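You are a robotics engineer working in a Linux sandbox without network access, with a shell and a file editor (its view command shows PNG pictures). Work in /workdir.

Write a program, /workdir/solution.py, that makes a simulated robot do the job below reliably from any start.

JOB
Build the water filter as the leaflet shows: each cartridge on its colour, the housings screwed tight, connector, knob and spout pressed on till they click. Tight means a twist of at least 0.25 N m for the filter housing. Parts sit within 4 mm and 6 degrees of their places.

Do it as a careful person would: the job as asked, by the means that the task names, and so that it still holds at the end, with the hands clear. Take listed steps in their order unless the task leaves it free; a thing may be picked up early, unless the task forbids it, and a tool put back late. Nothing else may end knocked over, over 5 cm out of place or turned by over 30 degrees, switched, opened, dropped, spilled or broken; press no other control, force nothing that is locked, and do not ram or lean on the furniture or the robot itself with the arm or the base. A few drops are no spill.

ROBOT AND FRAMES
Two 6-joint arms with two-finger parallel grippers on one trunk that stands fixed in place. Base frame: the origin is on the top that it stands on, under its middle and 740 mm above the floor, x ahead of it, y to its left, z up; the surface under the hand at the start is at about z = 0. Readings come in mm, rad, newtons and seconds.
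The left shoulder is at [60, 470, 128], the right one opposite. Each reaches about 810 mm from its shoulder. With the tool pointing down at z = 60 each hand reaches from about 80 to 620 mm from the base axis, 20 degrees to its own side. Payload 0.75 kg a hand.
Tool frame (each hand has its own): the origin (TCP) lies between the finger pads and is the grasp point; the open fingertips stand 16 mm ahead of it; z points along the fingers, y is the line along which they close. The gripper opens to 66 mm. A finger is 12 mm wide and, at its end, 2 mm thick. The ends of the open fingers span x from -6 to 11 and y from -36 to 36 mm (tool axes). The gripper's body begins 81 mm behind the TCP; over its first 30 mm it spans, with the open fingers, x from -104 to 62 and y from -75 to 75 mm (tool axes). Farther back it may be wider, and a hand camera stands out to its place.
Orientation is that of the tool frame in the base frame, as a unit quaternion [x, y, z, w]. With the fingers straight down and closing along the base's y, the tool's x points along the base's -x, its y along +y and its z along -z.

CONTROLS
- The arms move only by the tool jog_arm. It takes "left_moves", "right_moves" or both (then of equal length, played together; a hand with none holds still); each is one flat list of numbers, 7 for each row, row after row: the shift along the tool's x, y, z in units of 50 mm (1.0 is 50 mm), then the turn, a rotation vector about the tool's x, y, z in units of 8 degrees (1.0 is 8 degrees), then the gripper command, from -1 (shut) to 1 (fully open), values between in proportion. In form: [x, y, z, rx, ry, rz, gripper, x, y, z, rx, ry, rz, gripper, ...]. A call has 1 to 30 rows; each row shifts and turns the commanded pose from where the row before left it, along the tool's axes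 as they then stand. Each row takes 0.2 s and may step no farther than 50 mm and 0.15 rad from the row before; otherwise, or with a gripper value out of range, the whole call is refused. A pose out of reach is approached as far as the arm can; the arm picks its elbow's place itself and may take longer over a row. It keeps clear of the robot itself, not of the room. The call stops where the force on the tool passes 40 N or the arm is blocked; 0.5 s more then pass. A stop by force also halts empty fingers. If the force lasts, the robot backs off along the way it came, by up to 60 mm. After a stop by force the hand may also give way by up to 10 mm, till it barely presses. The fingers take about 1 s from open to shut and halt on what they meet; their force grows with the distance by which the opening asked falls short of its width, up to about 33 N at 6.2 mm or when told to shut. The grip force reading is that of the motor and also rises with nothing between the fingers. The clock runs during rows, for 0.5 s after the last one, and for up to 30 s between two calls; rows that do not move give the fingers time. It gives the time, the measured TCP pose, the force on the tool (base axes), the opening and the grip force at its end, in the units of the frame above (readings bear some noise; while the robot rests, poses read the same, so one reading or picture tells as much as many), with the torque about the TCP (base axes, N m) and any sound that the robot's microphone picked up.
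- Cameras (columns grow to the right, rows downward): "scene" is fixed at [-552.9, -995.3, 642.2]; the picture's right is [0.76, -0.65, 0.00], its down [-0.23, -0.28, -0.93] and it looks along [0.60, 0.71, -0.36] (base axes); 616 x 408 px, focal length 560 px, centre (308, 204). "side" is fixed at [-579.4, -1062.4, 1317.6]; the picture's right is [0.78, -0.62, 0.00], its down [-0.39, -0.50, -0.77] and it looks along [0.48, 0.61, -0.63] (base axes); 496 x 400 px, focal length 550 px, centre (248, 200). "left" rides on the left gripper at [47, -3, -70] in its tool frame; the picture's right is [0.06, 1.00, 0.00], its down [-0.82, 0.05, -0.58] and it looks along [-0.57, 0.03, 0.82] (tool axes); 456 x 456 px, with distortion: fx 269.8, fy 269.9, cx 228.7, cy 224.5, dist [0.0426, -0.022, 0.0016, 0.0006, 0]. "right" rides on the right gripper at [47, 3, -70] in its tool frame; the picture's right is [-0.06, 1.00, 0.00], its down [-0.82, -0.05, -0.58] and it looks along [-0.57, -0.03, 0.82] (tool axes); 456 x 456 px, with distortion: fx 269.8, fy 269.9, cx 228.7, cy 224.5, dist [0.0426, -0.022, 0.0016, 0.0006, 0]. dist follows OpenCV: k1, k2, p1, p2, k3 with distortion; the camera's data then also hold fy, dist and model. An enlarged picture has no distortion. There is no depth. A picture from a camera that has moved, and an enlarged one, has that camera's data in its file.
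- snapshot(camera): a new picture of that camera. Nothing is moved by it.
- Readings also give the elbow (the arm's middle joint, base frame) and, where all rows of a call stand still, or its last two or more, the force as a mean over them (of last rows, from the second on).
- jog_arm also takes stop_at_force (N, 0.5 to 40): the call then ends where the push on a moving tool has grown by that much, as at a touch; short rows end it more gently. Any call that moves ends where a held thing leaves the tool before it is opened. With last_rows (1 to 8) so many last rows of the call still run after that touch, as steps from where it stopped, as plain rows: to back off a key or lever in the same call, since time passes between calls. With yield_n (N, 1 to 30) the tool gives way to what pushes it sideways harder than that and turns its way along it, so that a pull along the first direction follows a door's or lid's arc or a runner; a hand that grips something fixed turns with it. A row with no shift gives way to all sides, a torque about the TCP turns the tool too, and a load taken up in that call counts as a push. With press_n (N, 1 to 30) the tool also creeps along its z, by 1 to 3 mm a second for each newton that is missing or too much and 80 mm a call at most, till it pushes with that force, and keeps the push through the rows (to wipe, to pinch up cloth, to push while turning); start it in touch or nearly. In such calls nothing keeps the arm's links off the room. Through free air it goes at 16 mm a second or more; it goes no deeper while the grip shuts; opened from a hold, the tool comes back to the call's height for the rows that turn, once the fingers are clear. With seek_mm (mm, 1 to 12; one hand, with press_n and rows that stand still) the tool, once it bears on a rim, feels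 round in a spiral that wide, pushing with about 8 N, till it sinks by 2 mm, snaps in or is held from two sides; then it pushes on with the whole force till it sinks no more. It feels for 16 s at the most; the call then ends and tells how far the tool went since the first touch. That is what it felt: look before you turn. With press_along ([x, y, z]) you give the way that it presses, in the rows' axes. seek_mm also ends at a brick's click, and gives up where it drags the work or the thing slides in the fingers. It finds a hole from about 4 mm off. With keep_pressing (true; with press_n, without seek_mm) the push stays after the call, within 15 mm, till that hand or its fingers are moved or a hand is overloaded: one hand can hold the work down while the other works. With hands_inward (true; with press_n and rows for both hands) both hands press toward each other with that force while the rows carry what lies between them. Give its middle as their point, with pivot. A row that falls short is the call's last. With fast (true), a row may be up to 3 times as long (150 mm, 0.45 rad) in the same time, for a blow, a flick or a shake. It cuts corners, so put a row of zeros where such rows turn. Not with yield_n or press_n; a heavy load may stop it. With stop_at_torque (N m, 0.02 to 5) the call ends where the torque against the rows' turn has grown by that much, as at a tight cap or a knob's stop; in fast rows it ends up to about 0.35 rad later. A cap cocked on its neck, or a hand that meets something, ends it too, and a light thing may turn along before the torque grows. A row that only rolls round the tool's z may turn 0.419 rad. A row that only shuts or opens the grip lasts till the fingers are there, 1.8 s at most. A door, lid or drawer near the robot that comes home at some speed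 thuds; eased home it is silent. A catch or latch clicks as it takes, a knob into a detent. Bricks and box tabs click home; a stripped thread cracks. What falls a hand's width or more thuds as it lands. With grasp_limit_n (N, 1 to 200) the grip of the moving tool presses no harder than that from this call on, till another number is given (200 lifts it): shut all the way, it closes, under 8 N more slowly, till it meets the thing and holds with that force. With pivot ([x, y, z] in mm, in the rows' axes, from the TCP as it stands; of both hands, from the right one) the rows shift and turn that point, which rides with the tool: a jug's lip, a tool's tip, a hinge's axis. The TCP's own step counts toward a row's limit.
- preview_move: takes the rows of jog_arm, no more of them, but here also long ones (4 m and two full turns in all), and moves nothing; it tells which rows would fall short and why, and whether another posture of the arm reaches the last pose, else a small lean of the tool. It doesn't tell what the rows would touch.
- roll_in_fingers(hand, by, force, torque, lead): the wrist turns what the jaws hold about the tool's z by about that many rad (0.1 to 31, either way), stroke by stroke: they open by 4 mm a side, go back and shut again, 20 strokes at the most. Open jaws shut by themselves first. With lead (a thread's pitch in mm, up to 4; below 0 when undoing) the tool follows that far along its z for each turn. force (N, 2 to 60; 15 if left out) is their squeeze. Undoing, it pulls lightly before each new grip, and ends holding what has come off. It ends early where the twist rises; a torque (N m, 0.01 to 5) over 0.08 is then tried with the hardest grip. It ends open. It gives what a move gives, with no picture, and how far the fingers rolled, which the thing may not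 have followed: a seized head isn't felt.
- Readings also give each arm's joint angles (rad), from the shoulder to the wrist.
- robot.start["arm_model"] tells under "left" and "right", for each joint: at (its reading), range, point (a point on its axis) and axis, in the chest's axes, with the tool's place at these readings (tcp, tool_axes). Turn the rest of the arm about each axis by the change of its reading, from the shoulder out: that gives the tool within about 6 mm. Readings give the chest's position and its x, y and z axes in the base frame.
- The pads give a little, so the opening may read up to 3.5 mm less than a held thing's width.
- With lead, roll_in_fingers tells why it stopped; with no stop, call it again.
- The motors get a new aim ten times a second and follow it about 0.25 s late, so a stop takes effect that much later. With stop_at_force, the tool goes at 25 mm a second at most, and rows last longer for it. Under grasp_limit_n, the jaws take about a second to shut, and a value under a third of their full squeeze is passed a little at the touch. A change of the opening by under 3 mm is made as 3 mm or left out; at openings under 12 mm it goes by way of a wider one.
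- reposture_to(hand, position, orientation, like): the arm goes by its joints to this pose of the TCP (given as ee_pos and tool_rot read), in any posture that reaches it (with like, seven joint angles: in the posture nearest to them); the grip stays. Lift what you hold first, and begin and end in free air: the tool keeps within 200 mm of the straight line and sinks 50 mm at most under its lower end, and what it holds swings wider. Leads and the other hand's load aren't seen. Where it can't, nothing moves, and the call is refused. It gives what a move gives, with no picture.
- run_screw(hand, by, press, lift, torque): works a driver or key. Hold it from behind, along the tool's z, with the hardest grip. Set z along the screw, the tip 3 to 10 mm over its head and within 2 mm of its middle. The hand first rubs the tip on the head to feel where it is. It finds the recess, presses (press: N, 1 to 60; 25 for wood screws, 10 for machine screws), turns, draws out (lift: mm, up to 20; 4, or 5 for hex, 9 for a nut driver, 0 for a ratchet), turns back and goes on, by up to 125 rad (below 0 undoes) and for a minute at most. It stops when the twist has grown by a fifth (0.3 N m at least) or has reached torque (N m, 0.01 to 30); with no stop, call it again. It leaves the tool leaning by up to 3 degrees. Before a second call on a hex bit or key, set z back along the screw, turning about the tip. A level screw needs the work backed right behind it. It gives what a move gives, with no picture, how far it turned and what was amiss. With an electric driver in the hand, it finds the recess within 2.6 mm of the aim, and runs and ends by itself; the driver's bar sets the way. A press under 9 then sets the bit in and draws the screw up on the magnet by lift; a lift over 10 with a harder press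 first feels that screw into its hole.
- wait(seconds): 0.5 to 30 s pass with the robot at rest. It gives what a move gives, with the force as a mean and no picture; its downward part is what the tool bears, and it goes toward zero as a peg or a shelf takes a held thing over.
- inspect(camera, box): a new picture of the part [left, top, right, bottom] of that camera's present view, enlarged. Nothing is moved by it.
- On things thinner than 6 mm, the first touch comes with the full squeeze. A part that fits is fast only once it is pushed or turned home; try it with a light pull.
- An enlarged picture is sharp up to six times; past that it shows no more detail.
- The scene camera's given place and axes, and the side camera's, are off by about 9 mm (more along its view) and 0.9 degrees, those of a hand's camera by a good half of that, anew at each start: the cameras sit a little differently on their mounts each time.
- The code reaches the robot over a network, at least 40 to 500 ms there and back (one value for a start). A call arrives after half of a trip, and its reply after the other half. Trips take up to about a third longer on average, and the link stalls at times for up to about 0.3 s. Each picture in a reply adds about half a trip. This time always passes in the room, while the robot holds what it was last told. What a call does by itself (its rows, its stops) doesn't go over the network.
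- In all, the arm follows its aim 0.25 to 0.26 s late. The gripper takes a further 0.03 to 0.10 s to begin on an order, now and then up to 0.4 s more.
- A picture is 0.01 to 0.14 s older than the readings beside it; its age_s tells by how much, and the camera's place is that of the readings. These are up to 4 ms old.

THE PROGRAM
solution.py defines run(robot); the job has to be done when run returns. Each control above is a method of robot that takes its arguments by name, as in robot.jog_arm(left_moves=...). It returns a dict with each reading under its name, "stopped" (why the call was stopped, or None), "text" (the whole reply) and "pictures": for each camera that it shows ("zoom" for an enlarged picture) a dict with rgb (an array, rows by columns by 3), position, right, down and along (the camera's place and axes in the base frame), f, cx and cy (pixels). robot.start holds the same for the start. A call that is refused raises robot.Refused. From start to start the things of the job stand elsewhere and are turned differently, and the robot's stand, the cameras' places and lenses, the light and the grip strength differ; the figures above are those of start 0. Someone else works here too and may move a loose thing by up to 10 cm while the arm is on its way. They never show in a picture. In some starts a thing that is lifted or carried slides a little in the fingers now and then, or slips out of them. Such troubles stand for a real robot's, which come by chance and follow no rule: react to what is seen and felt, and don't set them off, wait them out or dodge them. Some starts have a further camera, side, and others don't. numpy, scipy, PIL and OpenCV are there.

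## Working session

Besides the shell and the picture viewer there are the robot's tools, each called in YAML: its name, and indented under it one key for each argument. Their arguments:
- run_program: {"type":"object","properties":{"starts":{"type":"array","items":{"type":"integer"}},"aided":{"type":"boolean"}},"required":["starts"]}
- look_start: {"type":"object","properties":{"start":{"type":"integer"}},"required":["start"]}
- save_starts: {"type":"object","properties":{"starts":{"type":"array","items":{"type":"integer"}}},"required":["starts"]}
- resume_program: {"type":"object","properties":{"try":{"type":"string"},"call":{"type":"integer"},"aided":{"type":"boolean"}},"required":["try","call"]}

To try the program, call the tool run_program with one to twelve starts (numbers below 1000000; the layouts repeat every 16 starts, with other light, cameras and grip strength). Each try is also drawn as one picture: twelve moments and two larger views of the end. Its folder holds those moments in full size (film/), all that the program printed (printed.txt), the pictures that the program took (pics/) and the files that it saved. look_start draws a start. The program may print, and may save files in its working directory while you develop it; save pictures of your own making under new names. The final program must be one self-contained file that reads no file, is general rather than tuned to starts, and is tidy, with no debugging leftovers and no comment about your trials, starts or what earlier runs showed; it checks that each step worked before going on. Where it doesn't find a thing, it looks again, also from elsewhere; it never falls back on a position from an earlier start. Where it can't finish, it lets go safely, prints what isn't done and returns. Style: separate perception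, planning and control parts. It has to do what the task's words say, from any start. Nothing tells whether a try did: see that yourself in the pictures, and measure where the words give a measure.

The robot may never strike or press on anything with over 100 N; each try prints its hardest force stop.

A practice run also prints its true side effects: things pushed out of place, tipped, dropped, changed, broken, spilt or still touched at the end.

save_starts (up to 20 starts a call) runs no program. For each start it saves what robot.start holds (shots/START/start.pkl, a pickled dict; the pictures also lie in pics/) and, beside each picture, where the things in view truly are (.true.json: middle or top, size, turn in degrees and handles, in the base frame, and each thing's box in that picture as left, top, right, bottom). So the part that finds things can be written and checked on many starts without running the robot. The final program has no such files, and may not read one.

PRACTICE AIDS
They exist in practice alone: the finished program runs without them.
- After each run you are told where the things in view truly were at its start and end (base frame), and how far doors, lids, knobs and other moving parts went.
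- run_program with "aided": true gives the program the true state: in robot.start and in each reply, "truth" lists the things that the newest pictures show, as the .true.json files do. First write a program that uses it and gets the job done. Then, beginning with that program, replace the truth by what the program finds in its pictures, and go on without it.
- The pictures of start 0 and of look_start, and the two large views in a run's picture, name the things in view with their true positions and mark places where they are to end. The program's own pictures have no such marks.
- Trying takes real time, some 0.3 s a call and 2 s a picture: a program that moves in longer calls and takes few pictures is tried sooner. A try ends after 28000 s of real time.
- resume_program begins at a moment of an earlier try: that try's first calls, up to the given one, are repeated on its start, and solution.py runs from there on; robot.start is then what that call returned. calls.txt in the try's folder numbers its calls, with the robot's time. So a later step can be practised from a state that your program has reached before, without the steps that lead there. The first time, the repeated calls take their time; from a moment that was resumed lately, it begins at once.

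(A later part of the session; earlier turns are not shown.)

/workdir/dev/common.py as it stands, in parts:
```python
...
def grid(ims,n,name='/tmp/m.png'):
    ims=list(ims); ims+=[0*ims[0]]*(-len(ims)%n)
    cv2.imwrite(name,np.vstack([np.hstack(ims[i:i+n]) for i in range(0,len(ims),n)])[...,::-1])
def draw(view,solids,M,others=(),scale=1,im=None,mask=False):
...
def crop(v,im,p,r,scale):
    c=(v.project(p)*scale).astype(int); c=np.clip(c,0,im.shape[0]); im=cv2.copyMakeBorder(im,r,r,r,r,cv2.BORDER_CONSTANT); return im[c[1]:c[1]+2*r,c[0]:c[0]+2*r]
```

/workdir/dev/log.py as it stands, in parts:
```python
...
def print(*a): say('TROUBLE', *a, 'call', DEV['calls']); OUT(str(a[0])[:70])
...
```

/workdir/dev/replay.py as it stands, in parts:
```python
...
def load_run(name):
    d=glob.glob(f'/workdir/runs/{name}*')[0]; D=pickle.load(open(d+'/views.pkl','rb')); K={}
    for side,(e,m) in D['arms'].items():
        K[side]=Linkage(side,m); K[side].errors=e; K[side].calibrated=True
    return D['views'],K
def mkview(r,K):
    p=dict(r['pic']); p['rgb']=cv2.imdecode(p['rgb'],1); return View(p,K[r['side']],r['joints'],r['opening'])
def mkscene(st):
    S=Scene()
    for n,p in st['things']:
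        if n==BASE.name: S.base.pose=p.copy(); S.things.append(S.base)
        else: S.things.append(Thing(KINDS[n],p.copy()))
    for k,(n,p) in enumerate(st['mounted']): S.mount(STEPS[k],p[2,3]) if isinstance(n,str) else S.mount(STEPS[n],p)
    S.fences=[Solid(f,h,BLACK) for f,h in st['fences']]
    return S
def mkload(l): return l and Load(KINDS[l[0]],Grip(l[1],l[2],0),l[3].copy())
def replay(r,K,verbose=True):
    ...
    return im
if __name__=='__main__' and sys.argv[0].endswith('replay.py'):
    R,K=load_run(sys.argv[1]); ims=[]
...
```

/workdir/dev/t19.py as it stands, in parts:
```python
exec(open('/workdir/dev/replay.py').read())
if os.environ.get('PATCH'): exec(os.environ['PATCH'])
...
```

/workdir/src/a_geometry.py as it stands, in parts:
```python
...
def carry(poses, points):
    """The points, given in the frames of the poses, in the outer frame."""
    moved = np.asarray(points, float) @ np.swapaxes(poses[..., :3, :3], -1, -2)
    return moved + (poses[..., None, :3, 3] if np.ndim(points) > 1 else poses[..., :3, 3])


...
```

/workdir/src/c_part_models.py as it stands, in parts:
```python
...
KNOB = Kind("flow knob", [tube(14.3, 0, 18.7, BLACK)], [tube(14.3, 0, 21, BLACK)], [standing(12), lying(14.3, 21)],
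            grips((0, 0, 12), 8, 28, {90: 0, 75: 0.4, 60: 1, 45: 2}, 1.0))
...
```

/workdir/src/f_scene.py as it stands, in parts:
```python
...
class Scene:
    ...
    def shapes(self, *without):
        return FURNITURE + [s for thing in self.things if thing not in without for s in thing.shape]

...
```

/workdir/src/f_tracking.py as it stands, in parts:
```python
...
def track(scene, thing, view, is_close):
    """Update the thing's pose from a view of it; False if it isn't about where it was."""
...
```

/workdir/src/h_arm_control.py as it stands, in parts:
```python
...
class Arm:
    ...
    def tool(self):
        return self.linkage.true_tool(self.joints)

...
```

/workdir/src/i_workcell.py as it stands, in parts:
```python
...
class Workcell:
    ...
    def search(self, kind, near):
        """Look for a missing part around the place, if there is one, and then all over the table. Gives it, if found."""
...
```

```bash
cd /workdir; awk '/^! STEP 10/{f=1} f' runs/055_start94/trace.txt | cut -c1-200 | head -150
```

```text
! STEP 10 call 940 t 1379 real 2174
!  plan flow knob at [ 388. -206.] R slope 90 cost 1.2   
  > pick 940
  > approach 940
   view #90 vs reading [-0.01, 0.14, 0.05]
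   track #90 True 0.87/0.75/38 0.89/0.75/36 0.39/0.75/47 0.26/0.72/46 0.38/0.66/46 0.33/0.72/46 0.31/0.74/46 d[ 0.6 -0.3 -0.3] r[ 0. -0.  0.] at [ 389.  -206.7    9.4] TRUE [ 387. -212.   11.] y87 t0 
      943 adv16.0 left68.9 off2.9 tw0.5 push-12(2) lag-0.3 lat1 w46.5
      944 adv16.0 left52.5 off0.9 tw0.5 push0(3) lag-0.7 lat0 w46.5
      945 adv8.0 left43.9 off0.3 tw0.2 push0(2) lag-1.4 lat0 w46.5
      946 adv3.2 left40.5 off0.9 tw0.2 push-0(2) lag-1.6 lat0 w46.5
      947 adv1.5 left38.4 off0.6 tw0.3 push1(2) lag-2.2 lat1 w46.5
   view #91 vs reading [-0.18, 0.06, 0.18]
   track #91 True 0.68/0.77/155 d[ 0.6 -0.  -0. ] r[ 0. -0.  0.] at [ 389.6 -206.8    9.3] TRUE [ 387. -212.   11.] y87 t0 z[0.0, 21.0]
      949 adv7.0 left31.8 off0.6 tw0.3 push-0(2) lag-1.8 lat1 w46.5
      950 adv7.0 left25.1 off1.4 tw0.2 push1(3) lag-1.5 lat1 w46.5
      951 adv7.0 left18.2 off0.5 tw0.3 push-0(2) lag-1.4 lat1 w46.5
      952 adv7.0 left10.4 off0.7 tw0.4 push1(3) lag-2.2 lat1 w46.5
      953 adv5.7 left5.0 off0.9 tw0.5 push-0(3) lag-1.9 lat1 w46.5
      954 adv2.7 left2.9 off0.3 tw0.5 push-0(3) lag-1.2 lat0 w46.5
      955 adv1.6 left0.8 off0.6 tw0.5 push0(3) lag-1.8 lat1 w46.5
      956 adv1.5 left-1.3 off0.7 tw0.5 push-1(2) lag-2.4 lat2 w46.5
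      958 adv7.0 left44.9 off3.7 tw0.8 push-12(2) lag9.5 lat1 w26.7
      959 adv7.1 left43.7 off5.3 tw1.4 push-10(4) lag15.5 lat1 w26.7
      960 adv8.0 left36.3 off1.9 tw0.6 push-9(5) lag16.1 lat1 w26.7
      961 adv13.9 left23.3 off0.5 tw0.3 push0(5) lag17.0 lat0 w26.7
      962 adv23.3 left0.1 off1.0 tw0.2 push-0(4) lag17.1 lat1 w26.7
!   picked w26.7 grip 33.6
  > insert 962
  > hover 962
   view #92 vs reading [-0.25, 0.16, 0.08]
   track_base #92 True 0.71/0.60/101 0.70/0.60/105 d[-0.9 -0.4 -1.6] r[ 0.   0.3 -0.5] at [151.1 -61.9  27.6] TRUE [152. -63.  29.] y95 t0 z[0.0, 58.0]
   track_load #92 True 0.43/0.00/37 0.65/0.00/37 0.61/0.00/36 0.61/0.00/38 0.68/0.00/40 0.62/0.00/38 0.55/0.00/33 d[ 0.8 -0.5 -3.3] r[ -0.4 -11.9  -0. ] at [158.4  76.5 128.3] TRUE [162.  74. 128.] y-
      965 adv14.0 left54.2 off1.5 tw8.3 push-13(1) lag-19.0 lat14 w26.7
      966 adv14.0 left43.8 off2.0 tw2.0 push0(2) lag-15.4 lat0 w26.7
      967 adv11.8 left46.3 off4.4 tw1.6 push7(9) lag-1.1 lat2 w26.7
      968 adv13.2 left47.1 off5.3 tw2.5 push15(16) lag12.9 lat4 w26.7
   view #93 vs reading [0.08, -0.06, -0.25]
   track_base #93 True 0.75/0.77/98 d[-0.2  0.6  0.1] r[-0.   0.3 -0.1] at [151.1 -61.2  27.6] TRUE [152. -63.  29.] y95 t0 z[0.0, 58.0]
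   track_load #93 True 0.64/0.00/74 d[0.2 0.2 0.1] r[-0. -0. -0.] at [162.7  79.1  96.2] TRUE [166.  76.  95.] y-54 t14 z[80.0, 110.0]
  > enter 969
!   enter False left 47.1 push 15 call 969
      971 adv7.0 left4.6 off3.1 tw0.8 push-11(3) lag16.7 lat1 w26.7
      972 adv4.6 left-4.4 off2.1 tw0.6 push0(3) lag12.3 lat3 w26.7
      973 adv14.0 left57.9 off2.4 tw1.0 push2(4) lag-2.4 lat13 w26.7
      974 adv14.0 left47.5 off3.2 tw1.3 push5(7) lag1.2 lat12 w26.7
      975 adv13.8 left36.5 off5.1 tw1.0 push4(5) lag4.0 lat6 w26.7
      976 adv7.8 left31.7 off5.5 tw0.7 push7(8) lag7.0 lat4 w26.7
      977 adv5.2 left26.8 off6.7 tw0.4 push7(8) lag7.3 lat5 w26.7
      978 adv2.5 left25.1 off7.3 tw0.7 push8(10) lag8.1 lat5 w26.7
      979 adv1.5 left22.7 off7.3 tw0.6 push7(8) lag7.2 lat11 w26.7
      980 adv0.0 left22.7 off7.3 tw0.7 push7(9) lag7.3 lat11 w26.7
      981 adv0.0 left22.6 off7.3 tw0.7 push8(9) lag7.2 lat9 w26.7
      982 adv0.0 left22.6 off6.5 tw0.7 push6(8) lag7.1 lat13 w26.7
      983 adv0.0 left21.9 off6.4 tw0.7 push6(7) lag6.4 lat15 w26.7
      984 adv0.0 left19.7 off3.2 tw0.7 push5(7) lag4.2 lat17 w26.7
      985 adv0.0 left19.5 off0.9 tw0.6 push6(8) lag4.0 lat12 w26.7
   view #94 vs reading [-0.15, -0.0, 0.31]
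   track_base #94 True 0.60/0.73/112 d[-1.1 -0.6  0.2] r[0.1 0.1 0. ] at [150.1 -61.9  27.9] TRUE [151. -63.  31.] y95 t2 z[0.0, 62.0]
   track_load #94 True 0.65/0.00/56 0.61/0.00/56 0.59/0.00/54 0.60/0.00/53 0.44/0.00/45 0.53/0.00/51 0.50/0.00/44 d[-0.1 -0.  -0.1] r[-0.  -0.1 -0. ] at [158.9  75.5  68. ] TRUE [162.  73.  68.] y-54 
  > enter 986
      987 adv2.1 left19.2 off3.5 tw1.0 push11(12) lag6.2 lat12 w26.7
      988 adv2.5 left19.3 off3.8 tw1.1 push11(13) lag6.6 lat12 w26.7
      989 adv2.5 left19.3 off3.9 tw1.2 push11(12) lag7.0 lat12 w26.7
      990 adv2.5 left19.2 off3.9 tw1.3 push10(11) lag7.3 lat12 w26.7
      991 adv2.5 left19.1 off4.0 tw1.3 push10(11) lag7.6 lat10 w26.7
      992 adv2.5 left18.9 off4.4 tw2.0 push11(12) lag7.7 lat12 w26.7
      993 adv2.5 left18.7 off4.2 tw1.4 push5(6) lag7.9 lat13 w26.7
      994 adv2.5 left18.6 off4.1 tw1.4 push10(11) lag8.2 lat13 w26.7
      995 adv2.5 left18.6 off4.0 tw1.4 push8(9) lag8.6 lat10 w26.7
      996 adv2.5 left18.5 off4.1 tw1.4 push8(9) lag8.9 lat10 w26.7
      997 adv2.5 left18.4 off4.1 tw1.3 push6(8) lag9.1 lat7 w26.7
      998 adv2.5 left17.7 off4.6 tw1.4 push8(9) lag8.8 lat10 w26.7
      999 adv2.5 left17.6 off5.0 tw1.6 push11(12) lag9.0 lat12 w26.7
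      1000 adv2.5 left17.3 off4.7 tw1.0 push5(6) lag9.2 lat10 w26.7
      1001 adv2.5 left17.4 off4.7 tw0.9 push10(11) lag9.6 lat15 w26.7
      1002 adv2.5 left17.4 off4.7 tw0.9 push8(10) lag10.0 lat8 w26.7
      1003 adv2.5 left17.4 off4.7 tw0.9 push9(10) lag10.4 lat8 w26.7
      1004 adv2.5 left17.4 off4.7 tw0.9 push10(12) lag10.8 lat7 w26.7
      1005 adv2.5 left17.4 off4.7 tw0.9 push11(12) lag11.1 lat8 w26.7
      1006 adv2.5 left17.4 off4.7 tw0.9 push10(12) lag11.5 lat6 w26.7
      1007 adv2.5 left17.4 off4.7 tw0.9 push12(13) lag11.9 lat6 w26.7
      1008 adv2.5 left17.4 off4.7 tw0.9 push11(13) lag12.3 lat7 w26.7
      1009 adv2.5 left17.4 off4.6 tw1.0 push13(14) lag12.6 lat9 w26.7
      1010 adv2.5 left17.4 off4.6 tw1.0 push13(14) lag13.0 lat6 w26.7
      1011 adv2.5 left17.4 off4.6 tw1.0 push14(15) lag13.3 lat6 w26.7
      1012 adv2.5 left17.4 off4.6 tw1.0 push13(14) lag13.7 lat4 w26.7
      1013 adv2.5 left17.4 off4.6 tw1.2 push15(16) lag14.1 lat8 w26.7
!   enter False left 17.4 push 15 call 1013
      1015 adv7.0 left12.8 off2.7 tw0.8 push-6(8) lag22.4 lat7 w26.7
      1016 adv7.0 left12.3 off3.6 tw0.7 push-2(12) lag28.9 lat12 w26.7
      1017 adv7.2 left10.5 off4.5 tw1.0 push-2(12) lag34.4 lat12 w26.7
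      1018 adv8.7 left-1.4 off2.9 tw0.5 push-4(10) lag31.2 lat9 w26.7
      1019 adv5.2 left36.7 off2.0 tw0.8 push-3(-1) lag-21.0 lat2 w26.7
      1020 adv7.9 left36.4 off2.7 tw1.3 push1(2) lag-13.4 lat2 w26.7
      1021 adv7.8 left34.3 off2.7 tw1.7 push-2(-0) lag-7.7 lat4 w26.7
      1022 adv6.6 left34.3 off2.6 tw1.8 push0(2) lag-1.1 lat4 w26.7
      1023 adv6.6 left34.0 off2.2 tw1.5 push4(5) lag5.2 lat6 w26.7
      1024 adv6.4 left29.5 off1.2 tw0.5 push6(8) lag7.1 lat6 w26.7
      1025 adv4.0 left26.9 off2.4 tw0.4 push7(8) lag8.5 lat3 w26.7
      1026 adv2.6 left23.5 off2.9 tw0.4 push9(10) lag7.6 lat4 w26.7
      1027 adv1.5 left21.8 off3.3 tw0.6 push8(9) lag7.4 lat6 w26.7
      1028 adv0.0 left20.1 off3.6 tw1.0 push7(9) lag5.8 lat6 w26.7
      1029 adv0.0 left17.6 off3.5 tw1.0 push8(10) lag3.3 lat6 w26.7
      1030 adv0.0 left17.6 off3.5 tw1.0 push3(4) lag3.3 lat12 w26.7
      1031 adv0.0 left17.5 off3.1 tw0.7 push6(8) lag3.1 lat11 w26.7
      1032 adv0.0 left17.3 off3.1 tw0.6 push10(11) lag2.9 lat9 w26.7
      1033 adv0.0 left17.3 off3.0 tw0.5 push8(10) lag2.9 lat12 w26.7
   view #95 vs reading [0.07, -0.2, 0.09]
   track_base #95 True 0.21/0.64/113 0.84/0.73/109 0.08/0.49/136 0.34/0.50/64 0.34/0.58/119 0.85/0.73/109 0.85/0.73/109 d[-1.2 -4.2  0.1] r[-0.  -0.1  0.5] at [148.9 -66.1  28. ] TRUE [150. -68.  29.]
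   track_load #95 True 0.57/0.00/53 0.58/0.00/55 0.59/0.00/54 0.57/0.00/53 0.52/0.00/44 0.45/0.00/51 0.40/0.00/43 d[0. 0. 0.] r[-0.  -0.3 -0. ] at [160.6  72.8  66.4] TRUE [163.  70.  66.] y-55 t12 z[
  > enter 1034
      1035 adv2.5 left17.2 off2.7 tw0.9 push10(11) lag3.3 lat7 w26.7
      1036 adv2.5 left17.2 off2.5 tw0.9 push10(11) lag3.7 lat7 w26.7
      1037 adv2.5 left17.3 off2.5 tw1.3 push10(12) lag4.1 lat8 w26.7
      1038 adv2.5 left17.3 off2.4 tw1.4 push10(11) lag4.5 lat6 w26.7
      1039 adv2.5 left17.3 off2.3 tw1.4 push8(10) lag4.8 lat6 w26.7
      1040 adv2.5 left17.3 off2.3 tw1.5 push10(11) lag5.2 lat6 w26.7
      1041 adv2.5 left17.3 off2.2 tw1.6 push10(12) lag5.6 lat6 w26.7
      1042 adv2.5 left17.3 off2.2 tw1.6 push7(8) lag6.0 lat9 w26.7
      1043 adv2.5 left17.3 off2.2 tw1.6 push6(7) lag6.4 lat6 w26.7
      1044 adv2.5 left17.4 off2.3 tw1.5 push6(8) lag6.9 lat6 w26.7
      1045 adv2.5 left17.5 off2.4 tw1.2 push10(11) lag7.4 lat11 w26.7
      1046 adv2.5 left17.5 off2.4 tw1.2 push6(8) lag7.7 lat6 w26.7
      1047 adv2.5 left17.5 off2.5 tw1.1 push9(10) lag8.1 lat5 w26.7
      1048 adv2.5 left17.4 off2.5 tw1.1 push9(10) lag8.4 lat8 w26.7
      1049 adv2.5 left17.4 off2.6 tw1.1 push9(10) lag8.8 lat5 w26.7
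      1050 adv2.5 left17.4 off2.7 tw1.0 push9(10) lag9.1 lat8 w26.7
      1051 adv2.5 left17.5 off3.1 tw0.9 push9(10) lag9.6 lat8 w26.7
      1052 adv2.5 left17.5 off3.1 tw0.9 push7(9) lag9.9 lat4 w26.7
      1053 adv2.5 left17.5 off3.2 tw0.9 push8(10) lag10.3 lat4 w26.7
      1054 adv2.5 left17.5 off3.2 tw0.9 push10(11) lag10.7 lat4 w26.7
      1055 adv2.5 left17.5 off3.2 tw0.9 push11(12) lag11.1 lat6 w26.7
      1056 adv2.5 left17.5 off3.2 tw0.9 push11(13) lag11.4 lat5 w26.7
      1057 adv2.5 left17.4 off3.1 tw0.9 push10(11) lag11.8 lat5 w26.7
      1058 adv2.5 left17.4 off3.1 tw0.8 push14(15) lag12.2 lat8 w26.7
      1059 adv2.5 left17.5 off3.2 tw0.8 push12(13) lag12.6 lat4 w26.7
      1060 adv2.5 left17.5 off3.2 tw0.8 push14(16) lag13.2 lat4 w26.7
!   enter False left 17.5 push 14 call 1060
      1062 adv7.0 left12.6 off2.6 tw0.8 push-9(5) lag22.2 lat3 w26.7
      1063 adv7.0 left7.0 off3.8 tw0.6 push-5(9) lag23.6 lat6 w26.7
      1064 adv7.0 left0.1 off2.9 tw1.1 push-2(6) lag23.7 lat2 w26.7
      1065 adv4.3 left30.8 off2.3 tw0.3 push-1(0) lag-18.7 lat3 w26.7
      1066 adv4.7 left30.4 off3.1 tw0.9 push0(2) lag-14.5 lat1 w26.7
      1067 adv4.4 left30.0 off3.0 tw1.2 push-1(0) lag-10.4 lat1 w26.7
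      1068 adv4.2 left29.4 off2.9 tw1.5 push1(2) lag-6.8 lat1 w26.7
      1069 adv3.9 left29.3 off2.8 tw1.3 push2(3) lag-3.0 lat2 w26.5
      1070 adv3.9 left29.2 off2.4 tw1.2 push3(4) lag0.8 lat3 w26.5
      1071 adv3.8 left29.3 off1.6 tw0.8 push3(4) lag4.6 lat1 w26.5
      1072 adv3.8 left25.0 off2.7 tw0.8 push3(5) lag4.1 lat5 w26.7
      1073 adv1.5 left21.9 off4.8 tw1.2 push1(4) lag2.6 lat8 w26.7
```

```bash
cd /workdir; for s in 72 78; do echo == $s; awk '/^! STEP 10/{f=1} /^! STEP 11/{f=0} f' runs/055_start$s/trace.txt | grep -a -E 'track|enter|plan|TROUBLE' | cut -c1-250 | head -32; done; grep -a "track_load #92" runs/055_start94/trace.txt
```

```text
== 72
!  plan flow knob at [ 115. -240.] R slope 90 cost 0.9   
   track #104 True 1.00/0.83/36 0.97/0.84/38 0.30/0.76/46 0.36/0.77/46 0.19/0.56/44 0.32/0.75/46 0.37/0.73/46 d[ 0.5  0.5 -0.4] r[-0. -0.  0.] at [ 115.7 -239.     9.5] TRUE [ 122. -238.   11.] y-83 t0 z[0.0, 21.0]
   track #105 True 0.74/0.83/156 d[ 0.3  0.3 -0.5] r[ 0. -0.  0.] at [ 116.  -238.8    9. ] TRUE [ 122. -238.   11.] y-83 t0 z[0.0, 21.0]
   track_base #106 True 0.78/0.81/117 0.75/0.80/117 d[ 1.1 -1.4 -0.5] r[-0.5  0.4  0.2] at [271.  -38.9  28.1] TRUE [275. -36.  29.] y-90 t0 z[0.0, 58.0]
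   track_load #106 True 0.47/0.00/36 0.71/0.00/37 0.66/0.00/38 0.68/0.00/37 0.72/0.00/36 0.69/0.00/37 0.62/0.00/31 d[ 0.7  0.3 -3. ] r[-0.2 -8.5 -0. ] at [ 240.1 -176.2  130.8] TRUE [ 247. -173.  130.] y-114 t1 z[119.0, 141.0]
   track_base #107 True 0.77/0.90/68 d[-0.5  0.4  0.3] r[ 0.2 -0.1  0. ] at [270.4 -38.6  28.5] TRUE [275. -36.  29.] y-90 t0 z[0.0, 58.0]
   track_load #107 True 0.59/0.00/63 d[0. 0. 0.] r[ 0. -0.  0.] at [ 247.4 -170.3   91.8] TRUE [ 254. -167.   92.] y-112 t8 z[79.0, 104.0]
  > enter 1102
!   enter False left 41.4 push 25 call 1102
   track_base #108 True 0.88/0.90/64 d[-0.1 -0.1  0.3] r[ 0.1 -0.1  0. ] at [270.3 -38.8  28.8] TRUE [275. -36.  29.] y-90 t0 z[0.0, 58.0]
   track_load #108 True 0.60/0.00/62 0.63/0.00/62 0.65/0.00/63 0.60/0.00/63 0.50/0.00/58 0.60/0.00/62 0.48/0.00/52 d[0.1 0.  0.1] r[-0.   0.1 -0. ] at [ 245.5 -171.3   88.1] TRUE [ 253. -167.   88.] y-111 t8 z[75.0, 101.0]
  > enter 1108
!   enter False left 37.9 push 19 call 1108
   track_base #109 True 0.85/0.88/65 d[0.2 0.1 0.2] r[ 0.1 -0.   0. ] at [270.5 -38.7  29. ] TRUE [275. -35.  29.] y-90 t0 z[0.0, 58.0]
   track_load #109 True 0.57/0.00/61 0.58/0.00/62 0.58/0.00/66 0.59/0.00/63 0.58/0.00/55 0.58/0.00/62 0.51/0.00/53 d[-0.1  0.  -0. ] r[ 0. -0.  0.] at [ 248.  -170.2   90. ] TRUE [ 255. -166.   90.] y-110 t7 z[77.0, 102.0]
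  > enter 1114
!   enter False left 39.9 push 21 call 1114
   track_base #110 True 0.85/0.90/64 d[0.  0.  0.3] r[ 0.1 -0.1 -0. ] at [270.5 -38.8  29.2] TRUE [275. -35.  29.] y-90 t0 z[0.0, 58.0]
   track_load #110 True 0.65/0.00/54 0.67/0.00/54 0.62/0.00/56 0.67/0.00/54 0.70/0.00/50 0.62/0.00/55 0.50/0.00/46 d[ 0.1 -0.   0.1] r[0.  0.2 0. ] at [ 244.7 -174.4   72.4] TRUE [ 252. -171.   72.] y-110 t8 z[59.0, 85.0]
  > enter 1125
!   enter False left 12.2 push 14 call 1134
   track_base #111 True 0.85/0.89/63 d[-0.1  0.   0.1] r[ 0.1 -0.  -0. ] at [270.4 -38.8  29.3] TRUE [275. -35.  29.] y-90 t0 z[0.0, 58.0]
   track_load #111 True 0.62/0.00/55 0.62/0.00/53 0.33/0.00/53 0.61/0.00/54 0.65/0.00/54 0.64/0.00/55 0.54/0.00/45 d[0. 0. 0.] r[-0.   0.1 -0. ] at [ 245.2 -172.8   72.6] TRUE [ 252. -169.   72.] y-111 t8 z[60.0, 85.0]
  > enter 1145
!   enter False left 3.5 push 35 call 1176
   track_base #112 True 0.83/0.90/134 d[-1.1 -1.8 -0.6] r[-0.  -0.4 -0.2] at [269.  -40.5  28.7] TRUE [274. -38.  29.] y-90 t0 z[0.0, 58.0]
   track_load #112 True 0.60/0.00/58 0.61/0.00/59 0.58/0.00/62 0.59/0.00/59 0.60/0.00/55 0.55/0.00/58 0.43/0.00/52 d[ 0.6 -0.   0.3] r[-0.   0.1 -0. ] at [ 249.3 -177.8   81.3] TRUE [ 256. -175.   82.] y-114 t7 z[69.0, 94.0]
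  > enter 1185
!   enter False left 14.6 push 16 call 1195
   track_base #113 True 0.89/0.88/65 d[1.8 0.5 0.6] r[0.  0.1 0.2] at [270.8 -40.1  29.3] TRUE [275. -36.  29.] y-90 t0 z[0.0, 58.0]
   track_load #113 True 0.59/0.00/54 0.65/0.00/54 0.37/0.00/53 0.63/0.00/54 0.68/0.00/53 0.64/0.00/53 0.47/0.00/48 d[ 0.2 -0.   0.1] r[0.  0.2 0. ] at [ 245.2 -172.2   72. ] TRUE [ 252. -169.   72.] y-114 t7 z[60.0, 84.0]
  > enter 1209
== 78
!  plan flow knob at [ 389. -206.] R slope 90 cost 1.4   
   track #89 True 0.95/0.76/37 0.92/0.77/37 0.46/0.78/46 0.26/0.65/33 0.29/0.69/46 0.37/0.65/47 0.46/0.78/46 d[ 0.6 -0.4 -0.6] r[ 0.  0. -0.] at [ 389.9 -206.     9.5] TRUE [ 387. -212.   11.] y87 t0 z[0.0, 21.0]
   track #90 True 0.78/0.77/156 d[ 0.4 -0.2 -0.4] r[-0. -0.  0.] at [ 390.3 -206.2    9.1] TRUE [ 387. -212.   11.] y87 t0 z[0.0, 21.0]
   track_base #91 True 0.81/0.62/109 0.77/0.63/110 d[-2.6  0.2 -1.5] r[ 0.1  0.2 -0.4] at [151.5 -57.5  27.7] TRUE [152. -60.  29.] y95 t0 z[0.0, 58.0]
   track_load #91 True 0.55/0.00/37 d[ 0.4 -0.   0.2] r[0.  0.2 0. ] at [160.9  75.6 124.2] TRUE [163.  75. 127.] y-25 t1 z[116.0, 138.0]
   track_base #92 True 0.82/0.75/61 d[ 0.   0.1 -0.1] r[ 0.1 -0.1 -0. ] at [151.5 -57.4  27.6] TRUE [152. -60.  29.] y95 t0 z[0.0, 58.0]
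   track_load #92 True 0.45/0.00/53 0.50/0.00/53 0.58/0.00/52 0.52/0.00/54 0.63/0.00/51 0.48/0.00/53 0.44/0.00/46 d[ 1.1 -0.3 -2.8] r[-0.  -8.3  0. ] at [159.3  81.1  71.2] TRUE [162.  78.  72.] y-25 t0 z[61.0, 82.0]
  > enter 943
!   enter False left 16.6 push 15 call 966
   track_base #93 True 0.47/0.73/58 d[ 0.8  0.3 -0. ] r[-0.  -0.   0.1] at [152.3 -57.1  27.5] TRUE [153. -65.  29.] y95 t0 z[0.0, 58.0]
   track_load #93 True 0.50/0.00/50 0.46/0.00/50 0.57/0.00/54 0.48/0.00/50 0.59/0.00/49 0.57/0.00/51 0.51/0.00/45 d[-0.1  0.1 -0. ] r[-0.  0. -0.] at [162.   78.7  69.8] TRUE [165.  75.  70.] y-25 t8 z[57.0, 83.0]
  > enter 976
!   enter False left 14.9 push 14 call 997
   track_base #94 True 0.47/0.74/58 d[-0.7 -0.1  0. ] r[-0.   0.   0.1] at [151.6 -57.2  27.6] TRUE [153. -66.  29.] y95 t0 z[0.0, 58.0]
   track_load #94 True 0.45/0.00/51 0.51/0.00/51 0.55/0.00/53 0.53/0.00/51 0.66/0.00/50 0.51/0.00/53 0.56/0.00/45 d[-0.5  0.2 -1.6] r[ 0.7 -9.1  0.1] at [162.2  78.4  72.5] TRUE [165.  75.  72.] y-26 t1 z[61.0, 83.0]
  > enter 1014
!   enter False left 18.3 push 15 call 1040
   track_base #95 True 0.08/0.62/62 0.40/0.67/113 0.06/0.63/72 0.38/0.62/108 0.44/0.67/111 0.41/0.68/56 0.37/0.69/60 d[-2.8  1.8  0. ] r[-0.  -0.   0.6] at [148.7 -55.4  27.6] TRUE [151. -73.  29.] y96 t0 z[0.0, 58.0]
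   track_load #95 True 0.59/0.00/48 0.55/0.00/47 0.45/0.00/53 0.61/0.00/49 0.41/0.00/44 0.48/0.00/50 0.45/0.00/44 d[-0.  0. -0.] r[0.  0.1 0. ] at [159.2  82.   69.3] TRUE [162.  79.  69.] y-25 t8 z[55.0, 82.0]
  > enter 1055
!   enter False left 10.7 push 15 call 1073
!    track_base #96 False 0.37/0.63/63 0.36/0.63/62 0.06/0.65/71 0.26/0.63/59 0.18/0.62/113 0.10/0.55/110 0.36/0.63/62 d[0. 0. 0.] r[0. 0. 0.] at [148.7 -55.4  27.6] TRUE [150. -74.  29.] y96 t0 z[0.0, 58.0]
   track_load #96 True 0.63/0.00/50 0.52/0.00/46 0.57/0.00/46 0.54/0.00/46 0.48/0.00/44 0.47/0.00/51 0.44/0.00/45 d[-0. -0. -0.] r[0.  0.1 0. ] at [157.5  81.9  71.8] TRUE [160.  79.  71.] y-25 t8 z[58.0, 84.0]
  > enter 1084
!   enter False left 10.6 push 14 call 1118
!    track_base #97 False 0.34/0.61/61 0.36/0.60/61 0.05/0.63/71 0.37/0.60/62 0.13/0.61/112 0.08/0.57/113 0.37/0.65/64 d[0. 0. 0.] r[0. 0. 0.] at [148.7 -55.4  27.6] TRUE [151. -75.  29.] y96 t0 z[0.0, 58.0]
   track_load #97 True 0.55/0.00/49 0.59/0.00/49 0.52/0.00/50 0.61/0.00/46 0.45/0.00/44 0.52/0.00/50 0.43/0.00/44 d[ 0.1 -0.   0. ] r[0.  0.1 0. ] at [156.5  81.4  71.1] TRUE [159.  78.  70.] y-26 t8 z[57.0, 84.0]
  > enter 1134
!   enter False left 14.8 push 15 call 1152
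!    track_base #98 False 0.30/0.62/61 0.32/0.61/61 0.04/0.59/78 0.31/0.67/63 0.06/0.61/111 0.10/0.62/114 0.32/0.69/61 d[0. 0. 0.] r[0. 0. 0.] at [148.7 -55.4  27.6] TRUE [151. -75.  29.] y96 t0 z[0.0, 58.0]
   track_load #98 True 0.33/0.00/51 0.30/0.00/50 0.25/0.00/44 0.47/0.00/43 0.44/0.00/43 0.42/0.00/50 0.40/0.00/43 d[ 0.5 -0.3  5.2] r[ 0.  27.7  0. ] at [158.5  75.5  65.3] TRUE [160.  76.  71.] y-26 t5 z[59.0, 83.0]
  > enter 1161
   track_load #92 True 0.43/0.00/37 0.65/0.00/37 0.61/0.00/36 0.61/0.00/38 0.68/0.00/40 0.62/0.00/38 0.55/0.00/33 d[ 0.8 -0.5 -3.3] r[ -0.4 -11.9  -0. ] at [158.4  76.5 128.3] TRUE [162.  74. 128.] y-56 t1 z[117.0, 139.0]
```

```bash
cd /workdir/dev; cat > a_tmp.py <<'E'
exec(open('/workdir/dev/replay.py').read().split("if __name__")[0])
ims=[]
for run,ns in (('055_start94',(91,92,93)),('055_start72',(105,106,107)),('055_start78',(90,91,92))):
    R,K=load_run(run)
    for n in ns:
        r=R[n]; v=mkview(r,K)
        for name,st,a,b in r['uses']:
            S=mkscene(st)
            if name=='track':
                t=S.things[a]; track(S,t,v,b); P=t.pose; sc=1
            elif name=='track_load':
                l=mkload(a); P=v.tool@l.pose; sc=3 if v.focal[0]<300 else 1
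            else: continue
            g=np.clip((v.rgb/255.)**0.55*255,0,255).astype(np.uint8); v.rgb=g
            im=draw(v,KNOB.shape,P,S.shapes(t) if name=='track' else S.shapes(),scale=sc)
            c=crop(v,im,carry(P,[0,0,10]),150,sc); c=c.copy(); cv2.putText(c,'%s #%d'%(run[-2:],n),(4,18),0,.6,(255,255,0),2); ims.append(cv2.resize(c,(420,420)))
grid(ims,3)
E
python3 a_tmp.py
```

```text
(no output)
```

View /tmp/m.png

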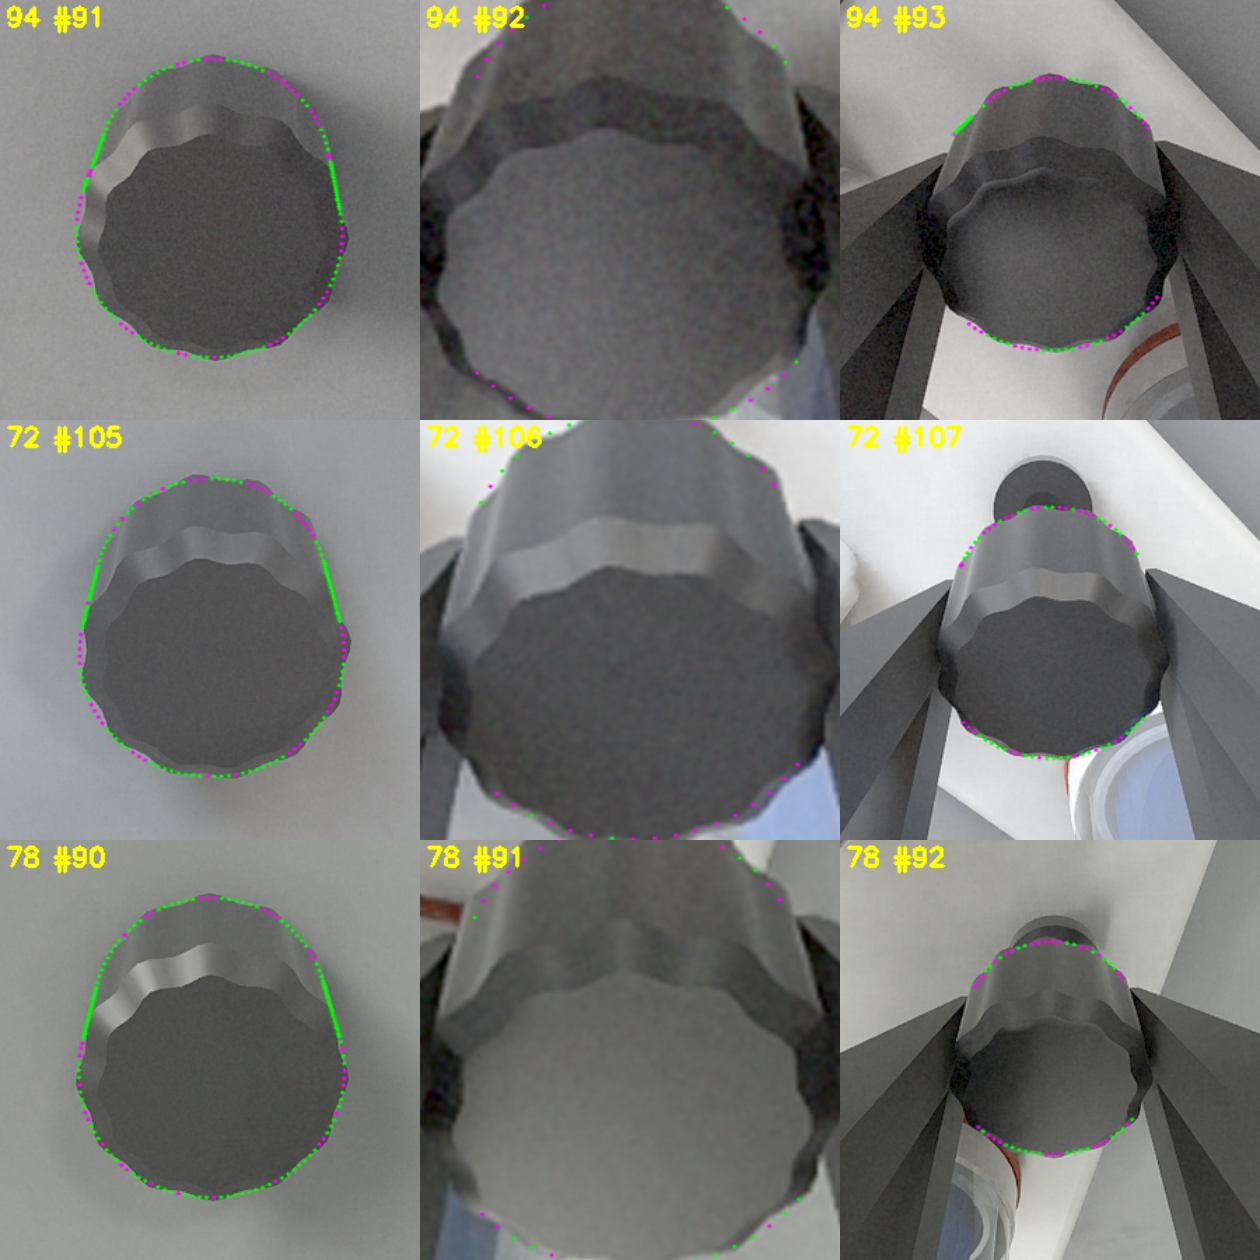

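```bash
cd /workdir; for d in runs/04[5-9]_* runs/05*; do [ -f $d/trace.txt ] && awk -v D=$(basename $d) '/plan flow knob/{f=1} /^! STEP/{f=0} f && /track_load/{print D, $0}' $d/trace.txt; done | sed -e 's/  */ /g' -e 's#/0.00##g' | awk '{print}' | cut -c1-230 > /tmp/knob.txt; wc -l /tmp/knob.txt; python3 - <<'E'
import re
for l in open('/tmp/knob.txt'):
    m=re.search(r'd\[(.*?)\] r\[(.*?)\]',l); d=[float(x) for x in m[1].split()]; r=[float(x) for x in m[2].split()]
    t=re.search(r' t(\d+) ',l)
    if max(map(abs,r))>1.5 or max(map(abs,d))>1.5 or 'False' in l or (t and int(t[1])>2 and '055_' not in l): print(l.strip()[:215])
E
```

```text
108 /tmp/knob.txt
047_start53 track_load #84 True 0.37/38 0.72/39 0.33/39 0.72/39 0.76/38 0.77/39 0.47/34 d[0.8 0.5 4. ] r[-0.2 9.3 0. ] at [292.4 -48.6 45.1] TRUE [292. -51. 47.] y-44 t1 z[36.0, 57.0]
047_start54 track_load #93 True 0.41/57 0.62/58 0.69/60 0.64/58 0.67/58 0.55/60 0.57/69 d[ 1. 0.3 -2.3] r[ 0.1 0.3 -0. ] at [277.6 -85.4 73.7] TRUE [277. -85. 75.] y68 t1 z[64.0, 85.0]
047_start57 track_load #105 True 0.58/61 0.62/61 0.32/60 0.62/60 0.64/61 0.67/61 0.53/66 d[ 1. 0.3 -1.3] r[-0.3 4. 0.1] at [120.4 -36.4 73.4] TRUE [119. -37. 73.] y-61 t1 z[62.0, 84.0]
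047_start57 track_load #106 True 0.62/61 0.62/61 0.29/60 0.64/59 0.65/59 0.60/61 0.54/62 d[ 0. -0. 0.] r[-0. -0.2 0. ] at [121.8 -34.8 73.1] TRUE [121. -35. 73.] y-61 t4 z[61.0, 85.0]
047_start61 track_load #100 True 0.58/55 0.62/55 0.56/56 0.56/55 0.58/53 0.73/56 0.53/49 d[ 2.1 0.1 -1. ] r[-0.3 9.3 0. ] at [ 255.8 -159.2 73.9] TRUE [ 260. -158. 74.] y-74 t14 z[59.0, 89.0]
047_start63 track_load #95 True 0.62/61 0.76/62 0.07/56 0.79/62 0.77/61 0.75/61 0.79/61 d[-0.8 -0.1 0.9] r[-0.1 -5.1 0.1] at [198.9 195.4 71.3] TRUE [205. 198. 72.] y63 t0 z[61.0, 82.0]
054_start75 track_load #108 True 0.44/41 0.60/41 0.62/41 0.57/43 0.61/41 0.58/41 0.68/34 d[-0.4 -0.3 -2.3] r[ 0. -0.9 0. ] at [421.4 284.1 132.3] TRUE [418. 286. 133.] y-40 t0 z[122.0, 143.0]
055_start72 track_load #106 True 0.47/36 0.71/37 0.66/38 0.68/37 0.72/36 0.69/37 0.62/31 d[ 0.7 0.3 -3. ] r[-0.2 -8.5 -0. ] at [ 240.1 -176.2 130.8] TRUE [ 247. -173. 130.] y-114 t1 z[119.0, 141.0]
055_start78 track_load #92 True 0.45/53 0.50/53 0.58/52 0.52/54 0.63/51 0.48/53 0.44/46 d[ 1.1 -0.3 -2.8] r[-0. -8.3 0. ] at [159.3 81.1 71.2] TRUE [162. 78. 72.] y-25 t0 z[61.0, 82.0]
055_start78 track_load #94 True 0.45/51 0.51/51 0.55/53 0.53/51 0.66/50 0.51/53 0.56/45 d[-0.5 0.2 -1.6] r[ 0.7 -9.1 0.1] at [162.2 78.4 72.5] TRUE [165. 75. 72.] y-26 t1 z[61.0, 83.0]
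055_start78 track_load #98 True 0.33/51 0.30/50 0.25/44 0.47/43 0.44/43 0.42/50 0.40/43 d[ 0.5 -0.3 5.2] r[ 0. 27.7 0. ] at [158.5 75.5 65.3] TRUE [160. 76. 71.] y-26 t5 z[59.0, 83.0]
055_start78 track_load #102 True 0.51/39 0.56/39 0.64/39 0.64/39 0.58/38 0.49/40 0.61/31 d[-0.7 0.4 -2.5] r[-0.1 -0.2 0. ] at [154.9 81.1 132.1] TRUE [158. 79. 133.] y35 t1 z[122.0, 143.0]
055_start89 track_load #112 True 0.65/49 0.73/49 0.13/40 0.75/48 0.76/50 0.71/49 0.73/51 d[ 1.6 -0.4 0.9] r[ 0.3 -9. -0.1] at [121.1 -37.7 126.8] TRUE [120. -38. 128.] y-61 t4 z[116.0, 139.0]
055_start94 track_load #92 True 0.43/37 0.65/37 0.61/36 0.61/38 0.68/40 0.62/38 0.55/33 d[ 0.8 -0.5 -3.3] r[ -0.4 -11.9 -0. ] at [158.4 76.5 128.3] TRUE [162. 74. 128.] y-56 t1 z[117.0, 139.0]
```

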